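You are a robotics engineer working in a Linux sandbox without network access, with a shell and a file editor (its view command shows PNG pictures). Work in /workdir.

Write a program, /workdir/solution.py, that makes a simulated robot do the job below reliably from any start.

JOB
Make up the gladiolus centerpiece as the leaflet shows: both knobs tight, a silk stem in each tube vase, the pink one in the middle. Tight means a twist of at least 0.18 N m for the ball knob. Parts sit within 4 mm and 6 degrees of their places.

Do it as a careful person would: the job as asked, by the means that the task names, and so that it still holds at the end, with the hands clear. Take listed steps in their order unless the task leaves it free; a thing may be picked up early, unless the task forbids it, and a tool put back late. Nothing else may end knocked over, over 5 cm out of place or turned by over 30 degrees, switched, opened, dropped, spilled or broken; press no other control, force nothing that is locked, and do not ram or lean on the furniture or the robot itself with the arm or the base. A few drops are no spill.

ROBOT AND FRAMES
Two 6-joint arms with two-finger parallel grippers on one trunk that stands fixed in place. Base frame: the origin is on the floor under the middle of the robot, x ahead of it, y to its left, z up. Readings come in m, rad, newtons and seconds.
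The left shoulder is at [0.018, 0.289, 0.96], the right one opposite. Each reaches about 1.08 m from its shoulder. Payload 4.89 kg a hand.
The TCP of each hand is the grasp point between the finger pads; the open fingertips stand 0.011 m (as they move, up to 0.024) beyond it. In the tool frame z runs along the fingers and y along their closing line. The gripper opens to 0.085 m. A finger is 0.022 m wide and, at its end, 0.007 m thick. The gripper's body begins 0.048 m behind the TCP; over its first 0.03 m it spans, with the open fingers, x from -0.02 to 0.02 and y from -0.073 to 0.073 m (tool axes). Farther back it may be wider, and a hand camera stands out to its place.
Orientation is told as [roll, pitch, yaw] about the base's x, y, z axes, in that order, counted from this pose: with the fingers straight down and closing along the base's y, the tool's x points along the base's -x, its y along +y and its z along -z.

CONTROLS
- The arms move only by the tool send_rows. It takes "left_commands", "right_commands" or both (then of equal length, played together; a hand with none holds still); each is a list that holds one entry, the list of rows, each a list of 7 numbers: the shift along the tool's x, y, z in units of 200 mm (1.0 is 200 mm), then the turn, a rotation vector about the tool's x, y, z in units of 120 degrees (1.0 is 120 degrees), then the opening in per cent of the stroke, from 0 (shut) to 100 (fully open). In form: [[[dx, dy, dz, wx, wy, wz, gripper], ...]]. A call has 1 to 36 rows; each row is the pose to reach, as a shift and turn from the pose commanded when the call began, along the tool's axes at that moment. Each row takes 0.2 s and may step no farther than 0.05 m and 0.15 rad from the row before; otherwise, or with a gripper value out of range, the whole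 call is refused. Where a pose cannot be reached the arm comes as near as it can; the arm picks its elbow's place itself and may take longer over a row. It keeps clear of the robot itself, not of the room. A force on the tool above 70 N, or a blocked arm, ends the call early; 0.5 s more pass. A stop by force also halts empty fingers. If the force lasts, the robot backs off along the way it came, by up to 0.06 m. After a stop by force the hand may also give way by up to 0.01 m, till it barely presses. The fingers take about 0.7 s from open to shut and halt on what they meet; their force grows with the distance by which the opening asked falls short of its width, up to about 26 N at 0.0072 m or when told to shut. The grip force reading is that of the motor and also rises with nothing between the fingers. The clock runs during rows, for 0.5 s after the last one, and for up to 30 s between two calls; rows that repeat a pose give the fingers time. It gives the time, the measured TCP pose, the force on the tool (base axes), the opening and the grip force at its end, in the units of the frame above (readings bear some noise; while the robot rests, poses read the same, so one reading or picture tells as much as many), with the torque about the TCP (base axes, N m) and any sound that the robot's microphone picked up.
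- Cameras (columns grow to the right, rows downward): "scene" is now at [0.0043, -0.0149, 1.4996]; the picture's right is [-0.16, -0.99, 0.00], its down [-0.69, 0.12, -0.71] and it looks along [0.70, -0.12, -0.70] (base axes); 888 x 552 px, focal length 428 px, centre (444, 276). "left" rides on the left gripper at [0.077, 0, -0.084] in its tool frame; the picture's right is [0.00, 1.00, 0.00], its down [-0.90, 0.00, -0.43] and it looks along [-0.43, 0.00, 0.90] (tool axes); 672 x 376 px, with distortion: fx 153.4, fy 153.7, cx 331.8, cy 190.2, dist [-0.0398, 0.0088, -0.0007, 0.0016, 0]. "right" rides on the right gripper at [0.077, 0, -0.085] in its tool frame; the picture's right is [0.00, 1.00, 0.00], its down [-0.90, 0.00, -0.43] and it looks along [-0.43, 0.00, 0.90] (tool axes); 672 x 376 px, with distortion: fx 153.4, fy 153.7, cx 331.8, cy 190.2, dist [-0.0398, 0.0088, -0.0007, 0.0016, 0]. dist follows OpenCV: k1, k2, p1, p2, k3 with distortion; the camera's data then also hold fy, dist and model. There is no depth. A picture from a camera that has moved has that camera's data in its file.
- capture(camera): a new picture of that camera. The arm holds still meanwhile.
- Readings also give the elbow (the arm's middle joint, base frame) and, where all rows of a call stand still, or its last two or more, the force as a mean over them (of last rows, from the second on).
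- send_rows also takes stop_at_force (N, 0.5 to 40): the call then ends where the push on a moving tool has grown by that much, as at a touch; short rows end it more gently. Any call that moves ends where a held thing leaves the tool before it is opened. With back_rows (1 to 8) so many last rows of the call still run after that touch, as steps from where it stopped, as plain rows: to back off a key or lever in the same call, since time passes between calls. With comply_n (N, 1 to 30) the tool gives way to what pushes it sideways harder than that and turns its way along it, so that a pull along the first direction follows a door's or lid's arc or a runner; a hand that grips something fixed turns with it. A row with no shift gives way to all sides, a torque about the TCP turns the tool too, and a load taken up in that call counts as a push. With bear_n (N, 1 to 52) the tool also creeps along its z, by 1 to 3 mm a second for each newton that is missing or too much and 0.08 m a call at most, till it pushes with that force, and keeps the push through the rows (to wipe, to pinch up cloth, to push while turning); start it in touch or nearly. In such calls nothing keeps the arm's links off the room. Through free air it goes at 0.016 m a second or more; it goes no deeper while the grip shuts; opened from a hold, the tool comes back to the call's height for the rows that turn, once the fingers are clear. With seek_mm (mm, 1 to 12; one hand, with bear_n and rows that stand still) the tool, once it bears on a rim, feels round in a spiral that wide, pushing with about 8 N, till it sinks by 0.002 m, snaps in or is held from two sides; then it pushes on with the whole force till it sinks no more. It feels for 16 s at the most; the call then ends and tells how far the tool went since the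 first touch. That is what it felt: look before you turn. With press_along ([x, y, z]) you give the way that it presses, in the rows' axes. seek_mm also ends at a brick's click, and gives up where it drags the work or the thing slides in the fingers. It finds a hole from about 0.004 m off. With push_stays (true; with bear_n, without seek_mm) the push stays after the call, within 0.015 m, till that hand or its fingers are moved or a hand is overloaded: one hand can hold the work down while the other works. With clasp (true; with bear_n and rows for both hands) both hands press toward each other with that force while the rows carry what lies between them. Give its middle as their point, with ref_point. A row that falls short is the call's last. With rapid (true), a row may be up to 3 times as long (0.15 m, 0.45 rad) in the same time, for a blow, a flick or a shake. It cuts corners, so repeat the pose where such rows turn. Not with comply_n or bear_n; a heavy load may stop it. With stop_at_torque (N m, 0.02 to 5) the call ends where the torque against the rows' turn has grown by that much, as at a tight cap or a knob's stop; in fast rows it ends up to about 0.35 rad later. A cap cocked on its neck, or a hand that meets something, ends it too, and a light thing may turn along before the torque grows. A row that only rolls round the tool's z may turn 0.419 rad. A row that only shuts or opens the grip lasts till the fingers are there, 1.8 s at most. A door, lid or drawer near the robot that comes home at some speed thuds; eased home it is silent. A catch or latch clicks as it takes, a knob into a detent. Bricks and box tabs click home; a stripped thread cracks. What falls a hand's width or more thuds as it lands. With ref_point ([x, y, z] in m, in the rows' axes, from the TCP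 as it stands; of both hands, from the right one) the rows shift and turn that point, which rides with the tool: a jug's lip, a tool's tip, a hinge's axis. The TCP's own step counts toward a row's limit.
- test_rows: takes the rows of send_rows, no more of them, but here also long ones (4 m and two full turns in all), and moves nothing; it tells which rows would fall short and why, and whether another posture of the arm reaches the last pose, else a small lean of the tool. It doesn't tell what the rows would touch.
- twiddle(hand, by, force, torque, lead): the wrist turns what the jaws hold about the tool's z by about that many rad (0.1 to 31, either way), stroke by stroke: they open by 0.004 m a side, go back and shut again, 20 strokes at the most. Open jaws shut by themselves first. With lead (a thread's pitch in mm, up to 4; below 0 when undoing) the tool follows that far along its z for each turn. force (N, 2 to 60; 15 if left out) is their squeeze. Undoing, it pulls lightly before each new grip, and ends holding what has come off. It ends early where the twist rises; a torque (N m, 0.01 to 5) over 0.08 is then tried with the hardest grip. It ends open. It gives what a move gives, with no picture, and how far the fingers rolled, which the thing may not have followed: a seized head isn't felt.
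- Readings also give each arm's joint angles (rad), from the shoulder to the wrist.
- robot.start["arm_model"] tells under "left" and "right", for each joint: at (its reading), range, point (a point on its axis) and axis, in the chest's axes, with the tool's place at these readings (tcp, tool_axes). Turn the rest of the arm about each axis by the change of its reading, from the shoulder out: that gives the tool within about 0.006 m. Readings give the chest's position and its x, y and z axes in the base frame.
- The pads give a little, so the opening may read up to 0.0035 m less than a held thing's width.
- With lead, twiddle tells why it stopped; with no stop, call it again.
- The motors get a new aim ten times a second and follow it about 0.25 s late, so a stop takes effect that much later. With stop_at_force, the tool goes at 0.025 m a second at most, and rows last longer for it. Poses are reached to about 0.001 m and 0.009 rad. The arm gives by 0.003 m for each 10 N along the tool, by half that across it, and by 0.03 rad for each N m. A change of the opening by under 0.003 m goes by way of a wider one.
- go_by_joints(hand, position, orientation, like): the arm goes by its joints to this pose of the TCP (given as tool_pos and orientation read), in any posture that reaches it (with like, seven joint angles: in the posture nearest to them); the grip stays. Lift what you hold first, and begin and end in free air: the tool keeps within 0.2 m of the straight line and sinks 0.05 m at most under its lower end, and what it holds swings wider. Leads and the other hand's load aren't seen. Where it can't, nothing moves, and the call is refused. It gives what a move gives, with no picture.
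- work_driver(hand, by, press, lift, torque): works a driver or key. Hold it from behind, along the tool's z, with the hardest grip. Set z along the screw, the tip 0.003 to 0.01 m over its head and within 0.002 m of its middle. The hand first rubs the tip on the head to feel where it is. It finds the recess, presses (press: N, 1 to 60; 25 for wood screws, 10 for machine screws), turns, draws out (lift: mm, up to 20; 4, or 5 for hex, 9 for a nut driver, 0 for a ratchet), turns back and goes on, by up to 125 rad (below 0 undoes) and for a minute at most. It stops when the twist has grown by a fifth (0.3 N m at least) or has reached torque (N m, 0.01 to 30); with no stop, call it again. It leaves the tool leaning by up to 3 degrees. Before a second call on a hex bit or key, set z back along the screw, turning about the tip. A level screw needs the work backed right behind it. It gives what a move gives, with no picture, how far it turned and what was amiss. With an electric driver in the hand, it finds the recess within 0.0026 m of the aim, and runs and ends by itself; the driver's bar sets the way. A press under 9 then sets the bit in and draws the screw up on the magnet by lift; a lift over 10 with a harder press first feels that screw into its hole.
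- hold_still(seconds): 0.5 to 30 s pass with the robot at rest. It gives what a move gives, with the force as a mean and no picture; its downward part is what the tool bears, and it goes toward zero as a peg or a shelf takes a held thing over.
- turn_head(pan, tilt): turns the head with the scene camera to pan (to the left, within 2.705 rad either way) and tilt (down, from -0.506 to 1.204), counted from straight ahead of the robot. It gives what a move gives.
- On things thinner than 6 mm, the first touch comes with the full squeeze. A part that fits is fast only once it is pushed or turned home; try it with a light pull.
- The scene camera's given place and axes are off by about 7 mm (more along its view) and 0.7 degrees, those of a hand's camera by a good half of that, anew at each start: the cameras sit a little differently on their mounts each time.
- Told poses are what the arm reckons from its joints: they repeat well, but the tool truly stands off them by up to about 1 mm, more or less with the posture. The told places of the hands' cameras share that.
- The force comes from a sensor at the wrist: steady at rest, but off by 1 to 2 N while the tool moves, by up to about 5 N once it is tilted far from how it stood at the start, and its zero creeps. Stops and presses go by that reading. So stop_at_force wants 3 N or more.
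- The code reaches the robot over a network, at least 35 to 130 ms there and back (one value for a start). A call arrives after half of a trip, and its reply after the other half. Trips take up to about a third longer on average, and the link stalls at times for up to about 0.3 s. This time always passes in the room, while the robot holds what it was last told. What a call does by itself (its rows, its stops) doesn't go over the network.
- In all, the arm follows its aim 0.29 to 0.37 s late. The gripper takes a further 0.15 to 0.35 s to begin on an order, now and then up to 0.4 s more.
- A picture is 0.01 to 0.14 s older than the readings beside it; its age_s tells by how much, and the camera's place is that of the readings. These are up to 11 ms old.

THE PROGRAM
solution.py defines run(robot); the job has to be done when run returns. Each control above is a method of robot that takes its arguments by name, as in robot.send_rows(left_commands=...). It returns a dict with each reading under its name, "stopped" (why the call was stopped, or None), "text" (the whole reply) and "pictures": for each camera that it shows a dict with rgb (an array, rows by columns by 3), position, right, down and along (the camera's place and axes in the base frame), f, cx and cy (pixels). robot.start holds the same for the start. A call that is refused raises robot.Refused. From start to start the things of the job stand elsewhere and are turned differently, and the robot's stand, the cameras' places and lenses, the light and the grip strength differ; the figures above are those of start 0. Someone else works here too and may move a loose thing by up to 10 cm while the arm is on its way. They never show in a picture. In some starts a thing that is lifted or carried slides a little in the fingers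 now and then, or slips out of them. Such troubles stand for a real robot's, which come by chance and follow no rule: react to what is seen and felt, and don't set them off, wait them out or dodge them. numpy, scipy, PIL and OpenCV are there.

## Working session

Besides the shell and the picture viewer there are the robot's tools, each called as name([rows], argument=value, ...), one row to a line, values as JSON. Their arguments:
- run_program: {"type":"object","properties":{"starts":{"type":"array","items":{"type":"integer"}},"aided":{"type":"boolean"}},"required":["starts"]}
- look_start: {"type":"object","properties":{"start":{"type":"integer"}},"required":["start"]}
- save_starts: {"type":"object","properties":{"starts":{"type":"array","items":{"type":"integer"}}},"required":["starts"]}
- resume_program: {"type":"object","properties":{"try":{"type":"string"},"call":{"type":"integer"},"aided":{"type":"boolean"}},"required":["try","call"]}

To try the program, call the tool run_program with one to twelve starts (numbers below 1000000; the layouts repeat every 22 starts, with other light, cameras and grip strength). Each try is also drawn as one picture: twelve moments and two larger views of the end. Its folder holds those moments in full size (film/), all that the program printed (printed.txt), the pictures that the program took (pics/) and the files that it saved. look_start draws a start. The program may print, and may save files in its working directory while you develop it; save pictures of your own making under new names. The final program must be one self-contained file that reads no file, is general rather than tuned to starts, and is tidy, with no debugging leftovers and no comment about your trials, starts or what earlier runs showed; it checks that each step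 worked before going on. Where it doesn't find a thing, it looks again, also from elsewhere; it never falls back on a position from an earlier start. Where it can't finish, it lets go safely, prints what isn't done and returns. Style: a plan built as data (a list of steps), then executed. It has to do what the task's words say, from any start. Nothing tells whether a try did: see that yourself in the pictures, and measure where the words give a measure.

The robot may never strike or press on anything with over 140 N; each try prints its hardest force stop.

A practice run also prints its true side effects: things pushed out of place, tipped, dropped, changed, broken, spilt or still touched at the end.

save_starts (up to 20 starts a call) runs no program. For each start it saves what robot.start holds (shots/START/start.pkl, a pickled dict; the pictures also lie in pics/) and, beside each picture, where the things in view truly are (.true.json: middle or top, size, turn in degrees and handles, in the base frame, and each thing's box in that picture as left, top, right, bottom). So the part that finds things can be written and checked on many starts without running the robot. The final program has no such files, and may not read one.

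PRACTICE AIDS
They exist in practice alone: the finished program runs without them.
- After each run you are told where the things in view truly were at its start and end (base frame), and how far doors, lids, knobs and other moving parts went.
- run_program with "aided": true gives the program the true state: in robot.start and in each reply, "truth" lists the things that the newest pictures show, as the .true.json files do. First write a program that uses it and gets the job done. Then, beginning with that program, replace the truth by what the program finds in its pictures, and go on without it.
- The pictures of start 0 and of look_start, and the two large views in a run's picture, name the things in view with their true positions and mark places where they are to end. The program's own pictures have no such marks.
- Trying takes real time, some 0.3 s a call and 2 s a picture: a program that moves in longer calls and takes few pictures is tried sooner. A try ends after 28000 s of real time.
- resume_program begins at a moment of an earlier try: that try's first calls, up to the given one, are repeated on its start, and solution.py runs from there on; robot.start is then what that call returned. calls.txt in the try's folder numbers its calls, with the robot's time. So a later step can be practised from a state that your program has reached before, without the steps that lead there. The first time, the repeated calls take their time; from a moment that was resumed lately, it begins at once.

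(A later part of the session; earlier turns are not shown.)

```bash
cd /workdir && cat src/f_kinds.py src/g_find.py src/h_bench.py
```

```text
# ---------------------------------------------------------------- solids

def block(length, width, low, high, x=0.0):
    return pose((x, 0, (low + high) / 2)), (length / 2, width / 2, (high - low) / 2), 0.0


def rod(radius, low, high, x=0.0):
    return pose((x, 0, (low + high) / 2)), (radius, radius, (high - low) / 2), radius


class Solids:
    """Boxes whose upright edges may be rounded, each given as (pose, half sizes, radius)."""

    def __init__(self, pieces):
        self.pieces = list(pieces)
        self.inward = np.array([inverse(frame) for frame, _, _ in self.pieces]).reshape(-1, 4, 4)
        self.half = np.array([half for _, half, _ in self.pieces]).reshape(-1, 3)
        self.radius = np.array([radius for _, _, radius in self.pieces])

    def local(self, points):
        turned = np.asarray(points) @ self.inward[:, :3, :3].reshape(-1, 3).T
        return turned.reshape(np.shape(points)[:-1] + self.half.shape) + self.inward[:, :3, 3]

    def distance(self, points):
        """How far each point is from the nearest solid; about zero or less inside one."""
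        x, y, z = np.moveaxis(abs(self.local(points)) - self.half, -1, 0)
        beside = np.hypot(np.maximum(x + self.radius, 0), np.maximum(y + self.radius, 0)) - self.radius
        return np.hypot(np.maximum(beside, 0), np.maximum(z, 0)).min(-1, initial=1.0)

    def hides(self, eye, points, own=False):
        """Which points lie in or behind a solid; a part's own solid does not hide the points on it."""
        start, ends = self.local(eye), self.local(points)
        sight = np.where(ends == start, 1e-9, ends - start)
        near, far = np.sort([(side * self.half - start) / sight for side in (-1, 1)], 0)
        crossed = np.maximum(near.max(-1), 0) < np.minimum(far.min(-1), 1)
        on_it = (abs(ends) < self.half + 0.0015).all(-1)
        return (crossed & ~(on_it & own)).any(-1)

    @cached_property
    def balls(self):
        """Rows of centre and radius that fill the solids."""
        rows = []
        for frame, half, _ in self.pieces:
            radius = min(half)
            spans = [np.linspace(radius - h, h - radius, 1 + int(np.ceil((h - radius) / max(radius, 0.009)))) for h in half]
            rows += [(*centre, radius) for centre in apply(frame, corners(*spans))]
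        return np.array(rows)


# ---------------------------------------------------------------- what marks a part in a picture

@dataclass(frozen=True)
class Cue:
    """A way in which a spot differs from its surroundings: a mix of log red, green and blue."""
    mix: tuple
    surroundings: float
    level: float


DARK = Cue((-0.33, -0.33, -0.33), 0.07, 0.35)
PALE = Cue((-1, 0, 1), 0.25, 0.12)
WHITE = Cue((-1, 0, 1), 0.7, 0.3)
GOLDEN = Cue((0.5, 0.5, -1), 0.09, 0.35)
GREEN = Cue((-1, 1, 0), 0.11, 0.13)
STALK = Cue((-1, 1.3, -0.3), 0.03, 0.15)
PETAL = Cue((0, -1, 1), 0.25, 0.15)


def board_marks(length, width, top, holes, pale=1.0):
    hollows = [ring(x, top, 0.006, 4)[:, :3] for x in holes]
    face = corners(np.linspace(-0.45, 0.45, 14) * length, (-0.018, 0.018), (top,))
    between = corners(holes[-1] * np.array([-1.33, -0.5, 0.5, 1.33]), (-0.006, 0.006), (top,))
    beside = corners(np.linspace(-0.4, 0.4, 5) * length, np.array([-1, 1]) * (width / 2 + 0.01), (top,))
    return [(DARK, 1.0, np.vstack(hollows)), (DARK, -0.5, face), (DARK, -0.5, between),
            (PALE, 0.5 * pale, face), (PALE, -0.3 * pale, beside)]


def axis_points(*heights):
    return corners((0,), (0,), heights)


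POST_MARKS = [(GOLDEN, 0.6, corners(POSTS, (0,), (0.05, 0.085)))]
BASE_MARKS = board_marks(BOARD_LENGTH, BASE_WIDTH, BASE_TOP, HOLES) + POST_MARKS
RAIL_MARKS = board_marks(BOARD_LENGTH, RAIL_WIDTH, RAIL_THICKNESS, HOLES)
STAND_MARKS = board_marks(BOARD_LENGTH, RAIL_WIDTH, RAIL_TOP, HOLES) + POST_MARKS
HOLDER_MARKS = board_marks(HOLDER_LENGTH, HOLDER_WIDTH, HOLDER_TOP, HOLDER_HOLES, pale=0)
KNOB_MARKS = [(GOLDEN, 1.0, ring(0, KNOB_CENTRE, 0.007, 6)[:, :3]), (GOLDEN, -1.0, ring(0, KNOB_CENTRE, 0.024, 12)[:, :3])]
LYING_KNOB_MARKS = [(GOLDEN, 0.7, corners((0,), (-0.005, 0.005), (0.015, 0.025))),
                    (GOLDEN, 0.3, corners((0,), (-0.004, 0.004), (0.003,))),
                    (GOLDEN, -1.0, np.vstack([corners((0,), (-0.022, 0.022), (0, 0.017, 0.033)), axis_points(-0.012, 0.044)]))]
TUBE_MARKS = [(GREEN, 1.0, np.vstack([ring(0, z, 0.005, 3)[:, :3] for z in (0.005, 0.04, 0.07, 0.1, 0.14)])),
              (GREEN, -0.2, axis_points(-0.03, 0.18))]
LYING_TUBE_MARKS = [(GREEN, 1.0, corners((0,), (-0.006, 0.006), np.linspace(0.005, 0.14, 7))),
                    (GREEN, -0.3, axis_points(-0.02, 0.165))]
STEM_MARKS = [(STALK, 1.0, axis_points(*np.linspace(0.005, 0.15, 12))), (STALK, -0.3, axis_points(-0.012, -0.02)),
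              (PETAL, 0.5, corners((0,), (-0.012, 0.012), np.linspace(0.175, 0.27, 5)))]
LEAFLET_MARKS = [(WHITE, 1.0, sheet_points(np.linspace(-0.47, 0.47, 9), np.array([[0.03], [0.3]]))),
                 (WHITE, -0.5, sheet_points(np.linspace(-0.47, 0.47, 9), 0) - 0.015 * X),
                 (WHITE, -0.5, sheet_points(np.array([-0.54, 0.54]), 0.03))]


# ---------------------------------------------------------------- kinds of things

@dataclass(eq=False)
class Rest:
    """A way to rest on the bench: the pose there, its marks, the turns that differ, and the play in height and tilt."""
    frame: np.ndarray
    marks: list
    yaws: np.ndarray
    play: dict = field(default_factory=dict)

    @property
    def freedom(self):
        return {0: 0.02, 1: 0.02} | ({2: 0.0003, 5: 0.2} if len(self.yaws) > 1 else {})


def standing(marks, yaws=(0,), height=0.0, play=()):
    return Rest(pose(height * Z), marks, np.radians(yaws), dict(play))


def lying(marks, yaws, middle, height, tilt=0.0, play=()):
    """The point `middle` along the part's axis lies at this height, and the axis rises by tilt."""
    frame = pose(height * Z, turn(Y * (np.pi / 2 - tilt))) @ pose(-middle * Z)
    return Rest(frame, marks, np.radians(yaws), dict(play))


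@dataclass(eq=False)
class Kind:
    """Its rests are on the bare bench, the handiest first; its perches are on top of other things."""
    name: str
    outline: object
    body: Solids
    rests: list
    perches: list = ()
    enough: float = 0.35
    sure: float = 0.55


HALF_TURN, FULL_TURN, PROPPED = range(0, 180, 3), range(0, 360, 3), {2: 0.012, 4: 0.12}
BASE_BODY = [block(BOARD_LENGTH, BASE_WIDTH, 0, BASE_TOP)] + [rod(COLLAR_RADIUS, BASE_TOP, STUD_TOP, x) for x in POSTS]
SHEET = pose(sheet_points(0, 0.5)[0] + 0.01 * X, turn(Y * np.arctan2(SHEET_LEAN, SHEET_TOP)))

BASE = Kind('base', base_outline, Solids(BASE_BODY), [standing(BASE_MARKS, HALF_TURN)])
STAND = Kind('stand', stand_outline, Solids(BASE_BODY + [block(BOARD_LENGTH, RAIL_WIDTH, COLLAR_TOP, RAIL_TOP)]),
             [standing(STAND_MARKS, HALF_TURN)], enough=0.27)
HOLDER = Kind('tube holder', holder_outline, Solids([block(HOLDER_LENGTH, HOLDER_WIDTH, 0, HOLDER_TOP)]),
              [standing(HOLDER_MARKS, HALF_TURN)], enough=0.45)
RAIL = Kind('rail', rail_outline, Solids([block(BOARD_LENGTH, RAIL_WIDTH, 0, RAIL_THICKNESS)]), [standing(RAIL_MARKS, HALF_TURN)],
            [standing(RAIL_MARKS, HALF_TURN, height, PROPPED | {3: 0.3}) for height in (0.012, BASE_TOP)])
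KNOB = Kind('knob', knob_outline, Solids([rod(KNOB_RADIUS, 0, KNOB_CENTRE + KNOB_RADIUS)]),
            [standing(KNOB_MARKS), lying(LYING_KNOB_MARKS, FULL_TURN[::5], KNOB_CENTRE, KNOB_RADIUS, 0.2)],
            [rest for top in (BASE_TOP, RAIL_TOP) for rest in (
                standing(KNOB_MARKS, height=top), lying(LYING_KNOB_MARKS, FULL_TURN[::5], KNOB_CENTRE, top + KNOB_RADIUS, 0.2))],
            enough=0.3, sure=0.45)
TUBE = Kind('tube vase', tube_outline, Solids([rod(TUBE_RADIUS, 0, TUBE_LENGTH)]),
            [standing(TUBE_MARKS), lying(LYING_TUBE_MARKS, HALF_TURN[::2], TUBE_LENGTH / 2, TUBE_RADIUS)],
            [lying(LYING_TUBE_MARKS, FULL_TURN[::2], TUBE_LENGTH / 2, height, tilt, PROPPED)
             for height, tilt in ((0.038, 0), (0.028, 0.22), (0.045, 0.5), (0.06, 0.9), (0.072, 1.25))], enough=0.3)
STEM = Kind('stem', stem_outline, Solids([rod(STEM_RADIUS, 0, STEM_LENGTH), rod(BLOOM_RADIUS, STALK_LENGTH, 0.295)]),
            [lying(STEM_MARKS, FULL_TURN, STALK_LENGTH, 0.026, 0.14, {2: 0.004, 4: 0.03})],
            [lying(STEM_MARKS, FULL_TURN, STALK_LENGTH, STEM_REST)]
            + [lying(STEM_MARKS, FULL_TURN, STALK_LENGTH, height, tilt, PROPPED) for height in np.arange(0.03, 0.16, 0.025)
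               for tilt in np.arange(-0.6, 0.9, 0.2) if min(height - 0.158 * np.sin(tilt), height + 0.2 * np.sin(tilt)) > -0.01])
LEAFLET = Kind('leaflet', leaflet_outline,
               Solids([(SHEET, (0.012, SHEET_WIDTH / 2, 0.15), 0.0), block(0.17, SHEET_WIDTH, 0, 0.03, 0.1)]),
               [standing(LEAFLET_MARKS, range(-15, 16, 3))], enough=0.27)


# ---------------------------------------------------------------- searching pictures

CELL = 0.003


def level_grid(low, high):
    xs, ys = (np.arange(a, b, CELL) for a, b in zip(low, high))
    return np.stack(np.broadcast_arrays(xs[:, None], ys, TABLE), -1)


class Search:
    """Maps of a stretch of the bench, drawn from some pictures, in which parts are looked for by their marks."""
    UNSEEN = 0.3

    def __init__(self, views, low, high):
        self.views, self.low, self.high = views, np.array(low[:2]), np.array(high[:2])
        self.grid = level_grid(self.low - 0.25, self.high + 0.25)
        self.maps, self.found = {}, {}

    def contrast(self, view, cue, height):
        """The cue's strength in a level plane as one picture shows it, and how sharply it does so."""
        points = self.grid + height * Z
        pixels = view.project(points)
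        shown = view.shows(pixels)
        values = 100 * np.log(view.sample(pixels) + 8) @ cue.mix
        values = np.where(shown, values - np.median(values[shown]) if shown.any() else 0, 0)
        window = int(cue.surroundings / CELL) | 1
        around = cv2.medianBlur(np.clip(values + 128.5, 0, 255).astype(np.uint8), window) - 128.0
        sharpness = view.focal[0] / (norm(points - view.eye) + 0.15)
        return np.clip((values - around) / (100 * cue.level), 0, 1), shown * sharpness

    def strength(self, cue, height):
        key = cue, round(height / 0.004)
        if key not in self.maps:
            values, weights = np.moveaxis([self.contrast(view, cue, height) for view in self.views], 1, 0)
            self.maps[key] = (((values * weights).sum(0) + self.UNSEEN) / (weights.sum(0) + 1)).astype(np.float32)
        return self.maps[key]

    def scores(self, rest, frame, shape=(1, 1)):
        """How well a part shows its marks at this pose, and at so many cells from there along x and y."""
        total = np.zeros(shape, np.float32)
        last = np.subtract(self.grid.shape[:2], shape)
        for cue, weight, points in rest.marks:
            points = apply(frame, points) - self.grid[0, 0]
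            cells = np.clip(np.round(points[:, :2] / CELL).astype(int), 0, last)
            for (i, j), height in zip(cells, points[:, 2]):
                total += np.float32(weight / len(points)) * self.strength(cue, height)[i:i + shape[0], j:j + shape[1]]
        return total / sum(max(weight, 0) for _, weight, _ in rest.marks)

    def candidates(self, rest, count=30):
        """The likeliest poses of a part that rests in this way, the best first."""
        if rest not in self.found:
            shape = tuple(((self.high - self.low) / CELL).astype(int) + 1)
            frames = [flat(*self.low, yaw) @ rest.frame for yaw in rest.yaws]
            scores = np.array([self.scores(rest, frame, shape) for frame in frames])
            best = scores.max(0)
            peaks = np.argwhere(best == ndimage.maximum_filter(best, 9))
            peaks = peaks[np.argsort(-best[tuple(peaks.T)])[:count]]
            self.found[rest] = [shifted(frames[scores[:, i, j].argmax()], (i * CELL, j * CELL, 0)) for i, j in peaks]
        return self.found[rest]


# ---------------------------------------------------------------- what is known of the bench

WORK_AREA = (0.58, -0.75), (1.16, 0.56)
BETWEEN_ARMS = (0.58, -0.55), (1.16, 0.55)
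BACK_OF_BENCH = (0.92, -0.9), (1.25, 0.8)


@dataclass(eq=False)
class Thing:
    """Its pose is kept relative to its carrier, which is a hand, the stand, or none when it rests on the bench."""
    kind: Kind
    local: np.ndarray
    rest: Rest
    carrier: object = None
    pink: bool = False

    @property
    def frame(self):
        return self.local if self.carrier is None else self.carrier.frame @ self.local

    @property
    def middle(self):
        return apply(self.frame, self.kind.body.balls[:, :3].mean(0))

    @property
    def pieces(self):
        return [(self.frame @ frame, half, radius) for frame, half, radius in self.kind.body.pieces]

    def put(self, frame, carrier=None):
        self.local = tidy(frame if carrier is None else inverse(carrier.frame) @ frame)
        self.carrier = carrier

    def cover(self, view, margin):
        for frame, half, _ in self.pieces:
            view.hide(apply(frame, corners(*np.outer(half, (-1, 1)))), margin)


def colour(views, points):
    """The log of the mean colour at these points, and how many of them show."""
    colours = np.vstack([view.sample(pixels)[view.shows(pixels)] for view in views for pixels in [view.project(points)]])
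    return np.log(colours.sum(0) / max(len(colours), 1) + 4), len(colours)


def is_pink(stem, views):
    red, green, _ = colour(views, apply(stem, corners((-0.01, 0.01), (-0.01, 0.01), np.linspace(0.175, 0.27, 12))))[0]
    return red - green > 0.25


def openness(tube, views):
    """Evidence that the top end of a tube at this pose is the open one: seen from outside, that is paler than the wall."""
    evidence = 0.0
    for view in views:
        sight = apply(inverse(tube), view.eye) - TUBE_LENGTH * Z
        across = 0.022 * heading(bearing(sight) + np.pi / 2)
        wall = axis_points(*np.linspace(0.07, 0.1, 8))
        spots = ring(0, TUBE_LENGTH, 0.005, 8)[:, :3], wall, np.vstack([wall[::2] + across, wall[::2] - across])
        (end, wall, beside), shown = zip(*(colour([view], apply(tube, points)) for points in spots))
        tint = wall - beside
        if min(shown) > 6 and 0.3 < unit(sight)[2] < 0.93 and tint @ GREEN.mix > 0.1:
            area = unit(sight)[2] * (view.focal[0] / norm(sight)) ** 2
            evidence += area * np.clip(0.75 - ((end - beside) @ GREEN.mix) / (tint @ GREEN.mix), -0.3, 0.3)
    return evidence


class Bench:
    def __init__(self):
        self.things = []
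        self.bare = None

    def loose(self, *kinds):
        return [thing for thing in self.things if thing.kind in kinds and thing.carrier is None]

    def solids(self, *left_out):
        """The solids of all things but these and what is in a hand."""
        return Solids(p for t in self.things if t not in left_out and not isinstance(t.carrier, Arm) for p in t.pieces)

    def solids_around(self, thing):
        """The solids that stay where they are when this thing moves."""
        return self.solids(thing, *(other for other in self.things if other.carrier is thing))

    def fit(self, thing, views, frame=None, freedom=None, pivot=None):
        """A fit that starts from the thing's known pose or the given one; it is yet to be adjusted."""
        frame = thing.frame if frame is None else frame
        pivot = frame @ inverse(thing.rest.frame) if pivot is None else pivot
        return Fit(thing.kind, frame, views, freedom or thing.rest.freedom, self.solids(thing), pivot)

    def is_possible(self, thing, frame):
        """Tells whether the thing would be clear of the others at this pose, and not in mid-air."""
        balls = thing.kind.body.balls
        centres, radii = apply(frame, balls[:, :3]), balls[:, 3]
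        gaps = self.solids_around(thing).distance(centres)
        borne = thing.kind is STEM or min((gaps - radii).min(), (centres[:, 2] - radii).min() - TABLE) < 0.008
        return borne and np.mean(gaps < 0.5 * radii) < 0.25

    def seated(self, thing, frame):
        """A tube that stands within the holder stands on its floor."""
        in_holder = any(Solids(holder.pieces).distance(frame[:3, 3]) < 1e-4 for holder in self.loose(HOLDER))
        return shifted(frame, HOLDER_FLOOR * Z) if thing.rest is TUBE.rests[0] and in_holder else frame

    def righted(self, thing, frame, views):
        """A fallen tube's outline is the same either way round, so its ends are told apart by their look."""
        if thing.kind is not TUBE or thing.rest is TUBE.rests[0]:
            return frame
        reversed_ = frame @ pose(TUBE_LENGTH * Z, turn(X * np.pi))
        return reversed_ if openness(reversed_, views) > openness(frame, views) else frame

    def best_place(self, thing, search, rests):
        """Where the search shows the thing best, other things' places left aside: (likeness, pose, rest)."""
        best, known = (0.0, None, None), thing.rest
        for thing.rest in rests:
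            freedom = thing.rest.freedom | (thing.rest.play if len(search.views) > 2 else {})
            possible = (frame for frame in search.candidates(thing.rest) if self.is_possible(thing, frame))
            for frame in itertools.islice(possible, 4):
                fit = adjust([self.fit(thing, search.views, self.seated(thing, frame), freedom)])
                likeness = fit.agreement * search.scores(thing.rest, fit.frame).item()
                if likeness > 1.1 * best[0] and self.is_possible(thing, fit.frame):
                    best = likeness, self.righted(thing, fit.frame, search.views), thing.rest
            if best[0] > 0.6:
                break
        thing.rest = known
        return best

    def discover(self, kind, count, search, enough=None):
        """Adds things of this kind till so many are known or no more show."""
        while sum(thing.kind is kind for thing in self.things) < count:
            thing = Thing(kind, pose(), kind.rests[0])
            likeness, thing.local, thing.rest = self.best_place(thing, search, [*kind.rests, *kind.perches])
            if likeness < (enough or kind.enough):
                return
            thing.pink = kind is STEM and is_pink(thing.frame, search.views)
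            self.things.append(thing)

    def confirm(self, thing, views):
        """Refines the thing's pose, unless the newest of the pictures shows that it is no longer there."""
        newest = refit(self.fit(thing, views[-1:]))
        share = newest.looked_for / len(thing.kind.outline(np.ones(3)))
        if len(views) > 1 and share < 0.3:
            return share < 0.1 or newest.agreement > 0.3
        if newest.agreement < thing.kind.sure:
            return False
        thing.put(self.righted(thing, adjust([self.fit(thing, views, newest.frame)], (3, 2, 1.5)).frame, views))
        return True

    def locate(self, thing, search):
        """Updates the thing's pose if the search shows it anywhere."""
        known = [thing.rest] if thing.rest in thing.kind.perches else []
        likeness, frame, rest = self.best_place(thing, search, known + thing.kind.rests)
        if likeness < thing.kind.enough:
            return False
        if thing.kind in (BASE, STAND) and frame[:3, 0] @ thing.frame[:3, 0] < 0:
            frame = frame @ spun(np.pi)
        thing.put(frame)
        thing.rest = rest
        return True

    def map_bare_top(self, view):
        """Notes how far each spot is from the bench's edge and from whatever else lies there besides the parts."""
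        pixels = view.project(level_grid(*WORK_AREA))
        colours = cv2.GaussianBlur(np.log(view.sample(pixels) + 8), (0, 0), 1)
        smooth = np.hypot(*np.gradient(colours, axis=(0, 1))).max(-1) < 0.05
        in_picture = view.shows(pixels)
        for thing in self.loose(BASE, STAND, RAIL, HOLDER, KNOB, TUBE):
            thing.cover(view, 4)
        patches, _ = ndimage.label(in_picture & (smooth | ~view.shows(pixels)))
        view.free[:] = 1
        top = ndimage.binary_closing(patches == np.bincount(patches[patches > 0]).argmax(), np.ones((5, 5)))
        self.bare = CELL * ndimage.distance_transform_edt(top)

    def room(self, thing, frames):
        """How far the thing would be from all others, and from the edge, at each of these poses on the bench."""
        balls = thing.kind.body.balls
        centres = carried(frames, balls[:, :3])
        cells = np.moveaxis((centres[..., :2] - WORK_AREA[0]) / CELL, -1, 0)
        bare = ndimage.map_coordinates(self.bare, cells, order=1) + 0.005
        return (np.minimum(self.solids_around(thing).distance(centres), bare) - balls[:, 3]).min(-1)
```

```bash
cd /workdir && cat src/i_plan.py
```

```text
# ---------------------------------------------------------------- ways to hold the parts

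@dataclass
class Handling:
    """How a kind of part is held. Grips are tool poses in its frame, each with a cost; each may be spun about its z."""
    grips: np.ndarray
    costs: np.ndarray
    spins: np.ndarray
    opening: float
    width: float

    def grasps(self, frame):
        return frame @ self.spins @ self.grips[:, None]


def round_handling(height, grips, opening, width):
    """Grips as (pitch, depth): the fingertips reach that far past the point at this height on the part's axis."""
    axes = [(tool_axes(0, pitch), depth) for pitch, depth in grips]
    poses = [pose(height * Z + (depth - fingertip(width)) * turned[:, 2], turned) for turned, depth in axes]
    spins = [spun(angle) for angle in np.radians(range(0, 360, 15))]
    return Handling(np.array(poses), 0.05 * np.arange(len(poses)), np.array(spins), opening, width)


def board_handling(bottom, offsets):
    """Grips across a board that bring the lowest corner of the fingertips nearly down to this height."""
    grips, costs = [], []
    for x, pitch, roll in itertools.product(offsets, np.arange(-0.3, 0.91, 0.15), (0, 0.05, -0.05, 0.1, -0.1)):
        axes = tool_axes(0, pitch, roll)
        tips = (x + 0.008 * np.sin(pitch), 0, bottom + 0.002 + 0.011 * abs(np.sin(pitch)) + 0.033 * abs(roll))
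        grips.append(pose(tips - fingertip(RAIL_WIDTH) * axes[:, 2], axes))
        costs.append(20 * abs(x) + 20 * abs(roll) + abs(pitch))
    return Handling(np.array(grips), np.array(costs), np.array([spun(0), spun(np.pi)]), 0.06, RAIL_WIDTH)


LIFT = 0.04
GRIP_PLAY = {0: 0.003, 1: 0.0007, 2: 0.003, 3: 0.008, 4: 0.03, 5: 0.008}
HANDLING = {
    RAIL: board_handling(0, (0, 0.035, -0.035, 0.07, -0.07)),
    STAND: board_handling(COLLAR_TOP - 0.004, (0, 0.035, -0.035)),
    KNOB: round_handling(KNOB_CENTRE, [(pitch, 0.013) for pitch in (0, 0.3, 0.6, 0.9)], 0.042, 0.025),
    TUBE: round_handling(TUBE_LENGTH - 0.012, [(pitch, 0.018) for pitch in (0, 0.2, 0.4, 0.6, 0.8, 1.0)], 0.044, 0.0243),
    STEM: round_handling(0.135, [(pitch, 0.016) for pitch in (1.27, 1.42, 1.57)], 0.03, 0.0074),
}


# ---------------------------------------------------------------- choosing grasps and paths

def dread(margin, scale):
    """A cost that rises as a margin runs out."""
    return np.where(margin > 0, np.exp(-np.maximum(margin, 0) / scale), np.inf)


def backed(frame, distance):
    """The tool pose drawn back along the fingers."""
    return frame @ pose(-distance * Z)


def within_reach(arm, frame):
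    """The pose, drawn toward the shoulder as far as it has to be."""
    inward = unit((arm.root - frame[:3, 3]) * (1, 1, 0))
    frames = np.array([shifted(frame, distance * inward) for distance in np.arange(0, 0.3, 0.005)])
    return frames[np.argmax(arm.posture(frames)[0] > 0.004)]


def margins(arm, frames, balls, solids):
    """For tool poses: the arm's slack, the gap to the solids, and the height of the lowest point over the bench."""
    slack, _, links = arm.posture(frames)
    centres = np.concatenate([carried(frames, balls[:, :3]), links], -2)
    radii = np.r_[balls[:, 3], np.full(links.shape[-2], LINK_RADIUS)]
    gap = np.zeros(slack.shape)
    gap[slack > 0] = (solids.distance(centres[slack > 0]) - radii).min(-1)
    return slack, gap, (centres[..., 2] - radii).min(-1) - TABLE


def obliqueness(grasps):
    """The cost of slanting fingers, and of a slanting closing line."""
    return 1.5 * (1 + grasps[..., 2, 2]) + 12 * abs(grasps[..., 2, 1])


def awkwardness(arm, grasps, rise, opening, solids):
    """The cost of working at each grasp, with the way in along the fingers and the way straight up."""
    frames = np.array([backed(grasps, distance) for distance in (0, 0.03, 0.06)]
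                      + [pose(share * rise * Z) @ grasps for share in (0.5, 1)])
    slack, gap, height = (values.min(0) for values in margins(arm, frames, hand_balls(opening), solids))
    _, roll, links = arm.posture(grasps)
    wrist_height = links[..., 2].min(-1) - LINK_RADIUS - TABLE
    return (2 * dread(slack, 0.012) + 4 * dread(gap, 0.008) + dread(height + 0.001, 0.0001)
            + 2 * dread(wrist_height, 0.04) + 0.06 * roll ** 2)


@dataclass
class Place:
    """Where a part is to go: its pose there, how far above that it starts, how many of its grips will do, and what takes it."""
    frame: np.ndarray
    rise: float = 0.05
    grips: int = None
    into: Thing = None


@dataclass
class Carry:
    """A way to take a thing to a place: the arm, and the grip with the spin in which it is picked up."""
    cost: float
    thing: Thing
    arm: Arm
    grip: np.ndarray
    spin: np.ndarray
    place: Place

    @property
    def grasp(self):
        return self.thing.frame @ self.spin @ self.grip


def cheapest(ways):
    return min(ways, key=lambda way: way.cost)


class Planner:
    def __init__(self, arms, bench):
        self.arms, self.bench = arms, bench

    def direct(self, thing, frame, place):
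        """The best way for one arm to take the thing from this pose to the place."""
        handling, here, there = HANDLING[thing.kind], self.bench.solids(thing), self.bench.solids(thing, place.into)
        picks, puts = (handling.grasps(f)[:place.grips] for f in (frame, place.frame))
        ways = []
        for arm in self.arms:
            costs = handling.costs[:place.grips, None] + obliqueness(picks) + awkwardness(arm, picks, LIFT, handling.opening, here)
            costs += awkwardness(arm, puts, place.rise, handling.opening, there).min(1, keepdims=True)
            grip, spin = np.unravel_index(costs.argmin(), costs.shape)
            ways.append(Carry(costs.min(), thing, arm, handling.grips[grip], handling.spins[spin], place))
        return cheapest(ways)

    def free_spots(self, thing, count=16):
        """Roomy places on the bench between the arms, none of them close to another."""
        rest = thing.kind.rests[0]
        xs, ys = np.arange(0.6, 0.95, 0.015), np.arange(-0.5, 0.3, 0.015)
        frames = np.array([flat(x, y, yaw) @ rest.frame for x in xs for y in ys for yaw in rest.yaws[::5]])
        frames = frames[self.bench.room(thing, frames) > 0.012]
        farthest = np.max([norm((frames[:, :3, 3] - arm.root)[:, :2]) for arm in self.arms], 0)
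        costs = 4 * dread(self.bench.room(thing, frames), 0.02) + np.exp((farthest - 0.92) / 0.1)
        spots = []
        for frame in frames[np.argsort(costs)]:
            if len(spots) < count and all(displacement(frame, spot.frame) > 0.04 for spot in spots):
                spots.append(Place(frame))
        return spots

    def carry(self, thing, place):
        """The way to the place, or else to a spot from where the thing can be taken there."""
        best = self.direct(thing, thing.frame, place)
        if best.cost > 6:
            for spot in self.free_spots(thing):
                first = self.direct(thing, thing.frame, spot)
                first.cost += 2 + 4 * dread(self.bench.room(thing, spot.frame), 0.01)
                if first.cost < best.cost:
                    first.cost += self.direct(thing, spot.frame, place).cost
                    best = cheapest([best, first])
        return best

    def aim_at(self, arm, place):
        """The cost of bringing the arm's load to the place, and the pose there that suits the arm best."""
        handling = HANDLING[arm.load.kind]
        frames = place.frame @ handling.spins
        costs = awkwardness(arm, frames @ inverse(arm.load.local), place.rise, handling.opening, self.bench.solids(place.into))
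        return costs.min(), handling.spins[costs.argmin()]

    def upright_cost(self, arm, stands, solids):
        """The cost of turning knobs on both posts of the stand at each of these poses."""
        tops = carried(stands, corners(POSTS, (0,), (RAIL_TOP + KNOB_CENTRE + 0.01,)))
        frames = np.tile(pose(axes=TOOL_DOWN), tops.shape[:-1] + (1, 1))
        frames[..., :3, 3] = tops + 0.04 * Z
        return (2 * dread(arm.posture(frames)[0], 0.012) + 4 * dread(solids.distance(tops - 0.015 * Z) - 0.037, 0.008)).max(-1)

    def slide(self, stand):
        """The way to slide the stand to where an upright hand reaches both posts, or None if it is there."""
        solids, handling = self.bench.solids_around(stand), HANDLING[STAND]
        if min(self.upright_cost(arm, stand.frame, solids) for arm in self.arms) < 1.2:
            return None
        moves = corners(np.arange(-0.2, 0.03, 0.01), np.arange(-0.1, 0.11, 0.02), np.linspace(-0.8, 0.8, 11))
        goals = np.array([shifted(stand.frame, (x, y, 0)) @ spun(yaw) for x, y, yaw in moves])
        costs = np.min([self.upright_cost(arm, goals, solids) for arm in self.arms], 0)
        costs += 0.4 * norm(moves / (0.05, 0.05, 0.5)) ** 1.5 + 3 * dread(self.bench.room(stand, goals) - 0.002, 0.012)
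        least_room = min(0.008, 0.7 * self.bench.room(stand, stand.frame))
        for goal in goals[np.argsort(costs)][:np.isfinite(costs).sum()]:
            if self.bench.room(stand, blend(stand.frame, goal, 10)).min() < least_room:
                continue
            grasps = np.array([handling.grasps(frame) for frame in (stand.frame, goal)])
            rated = handling.costs[:, None] + [awkwardness(arm, grasps, LIFT, handling.opening, solids).sum(0) for arm in self.arms]
            arm, grip, spin = np.unravel_index(rated.argmin(), rated.shape)
            if np.isfinite(rated.min()):
                return Carry(rated.min(), stand, self.arms[arm], handling.grips[grip], handling.spins[spin], Place(goal))
        raise Failed('there is no room to bring the stand within reach')

    def lookout(self, arm, view, hover, thing):
        """A pose near hover from which the hand's camera looks down on much of the thing, past the fingers and their load."""
        shifts = [distance * heading(angle) + up * Z for distance in (0, 0.05, 0.1, 0.15, 0.2)
                  for angle in np.arange(8) * np.pi / 4 for up in (-0.12, -0.06, 0, 0.04)]
        slant = np.arccos(-hover[2, 2])
        tilts = [hover @ pose(axes=turn(Y * angle)) for angle in np.arange(0, slant + 0.01, 0.4)]
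        frames = np.array([shifted(tilted, shift) for tilted in tilts for shift in shifts])
        slack, gap, height = margins(arm, frames, arm.balls, self.bench.solids())
        costs = dread(slack, 0.005) + dread(gap, 0.012) + dread(height, 0.02) + 1.5 * norm((frames - hover)[:, :3, 3])
        points, others = apply(thing.frame, thing.kind.outline(Z)[::4, :3]), self.bench.solids(thing)
        for number in np.flatnonzero(costs < 1):
            as_now = view.tool @ inverse(frames[number])
            eye = apply(inverse(as_now), view.eye)
            shown = view.shows(view.project(apply(as_now, points))) & ~others.hides(eye, points)
            costs[number] -= 1.5 * np.mean(shown * np.minimum(1, 0.22 * (eye - points)[:, 2] / norm(eye - points) ** 2))
        return frames[costs.argmin()]

    def route(self, arm, goal):
        """Waypoints to the goal: out and up from where the hand is, across, and in."""
        solids, balls = self.bench.solids(), arm.balls

        def cost(*waypoints):
            frames = trace(waypoints, 0.02, 0.1)
            slack, gap, height = margins(arm, frames, balls, solids)
            perils = 0.5 * dread(gap, 0.012) + 0.3 * dread(height, 0.015) + 0.05 * dread(slack, 0.005)
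            return (0.02 + 0.03 * (height < TUBE_LENGTH + 0.03) + perils).sum()

        def ways_out(frame):
            inward = unit((arm.root - frame[:3, 3]) * (1, 1, 0))
            shifts = [up * Z + back * inward for up in (0, 0.05, 0.1, 0.15, 0.22) for back in (0, 0.07, 0.14, 0.24)]
            ends = [shifted(frame, shift) for shift in shifts] + [backed(frame, 0.1), backed(frame, 0.2)]
            return [(cost(frame, end), end) for end in ends]

        def across(first, last):
            if abs(arm.posture(first)[1] - arm.posture(last)[1]) < 2.5:
                return [[]]
            halfway = blend(first, last, 2)[0]
            return [[], [halfway @ spun(np.pi)], [pose(halfway[:3, 3], spun(np.pi)[:3, :3] @ halfway[:3, :3])]]

        options = [(a + b + norm((last - first)[:3, 3]), a + b, first, last)
                   for (a, first), (b, last) in itertools.product(ways_out(arm.aim), ways_out(goal))]
        best, waypoints = np.inf, None
        for at_least, ends, first, last in sorted(options, key=lambda option: option[0]):
            if at_least >= best:
                break
            for between in across(first, last):
                if (total := ends + cost(first, *between, last)) < best:
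                    best, waypoints = total, [first, *between, last, goal]
        if waypoints is None:
            raise Failed(f'the {arm.side} hand has no clear way')
        return waypoints
```

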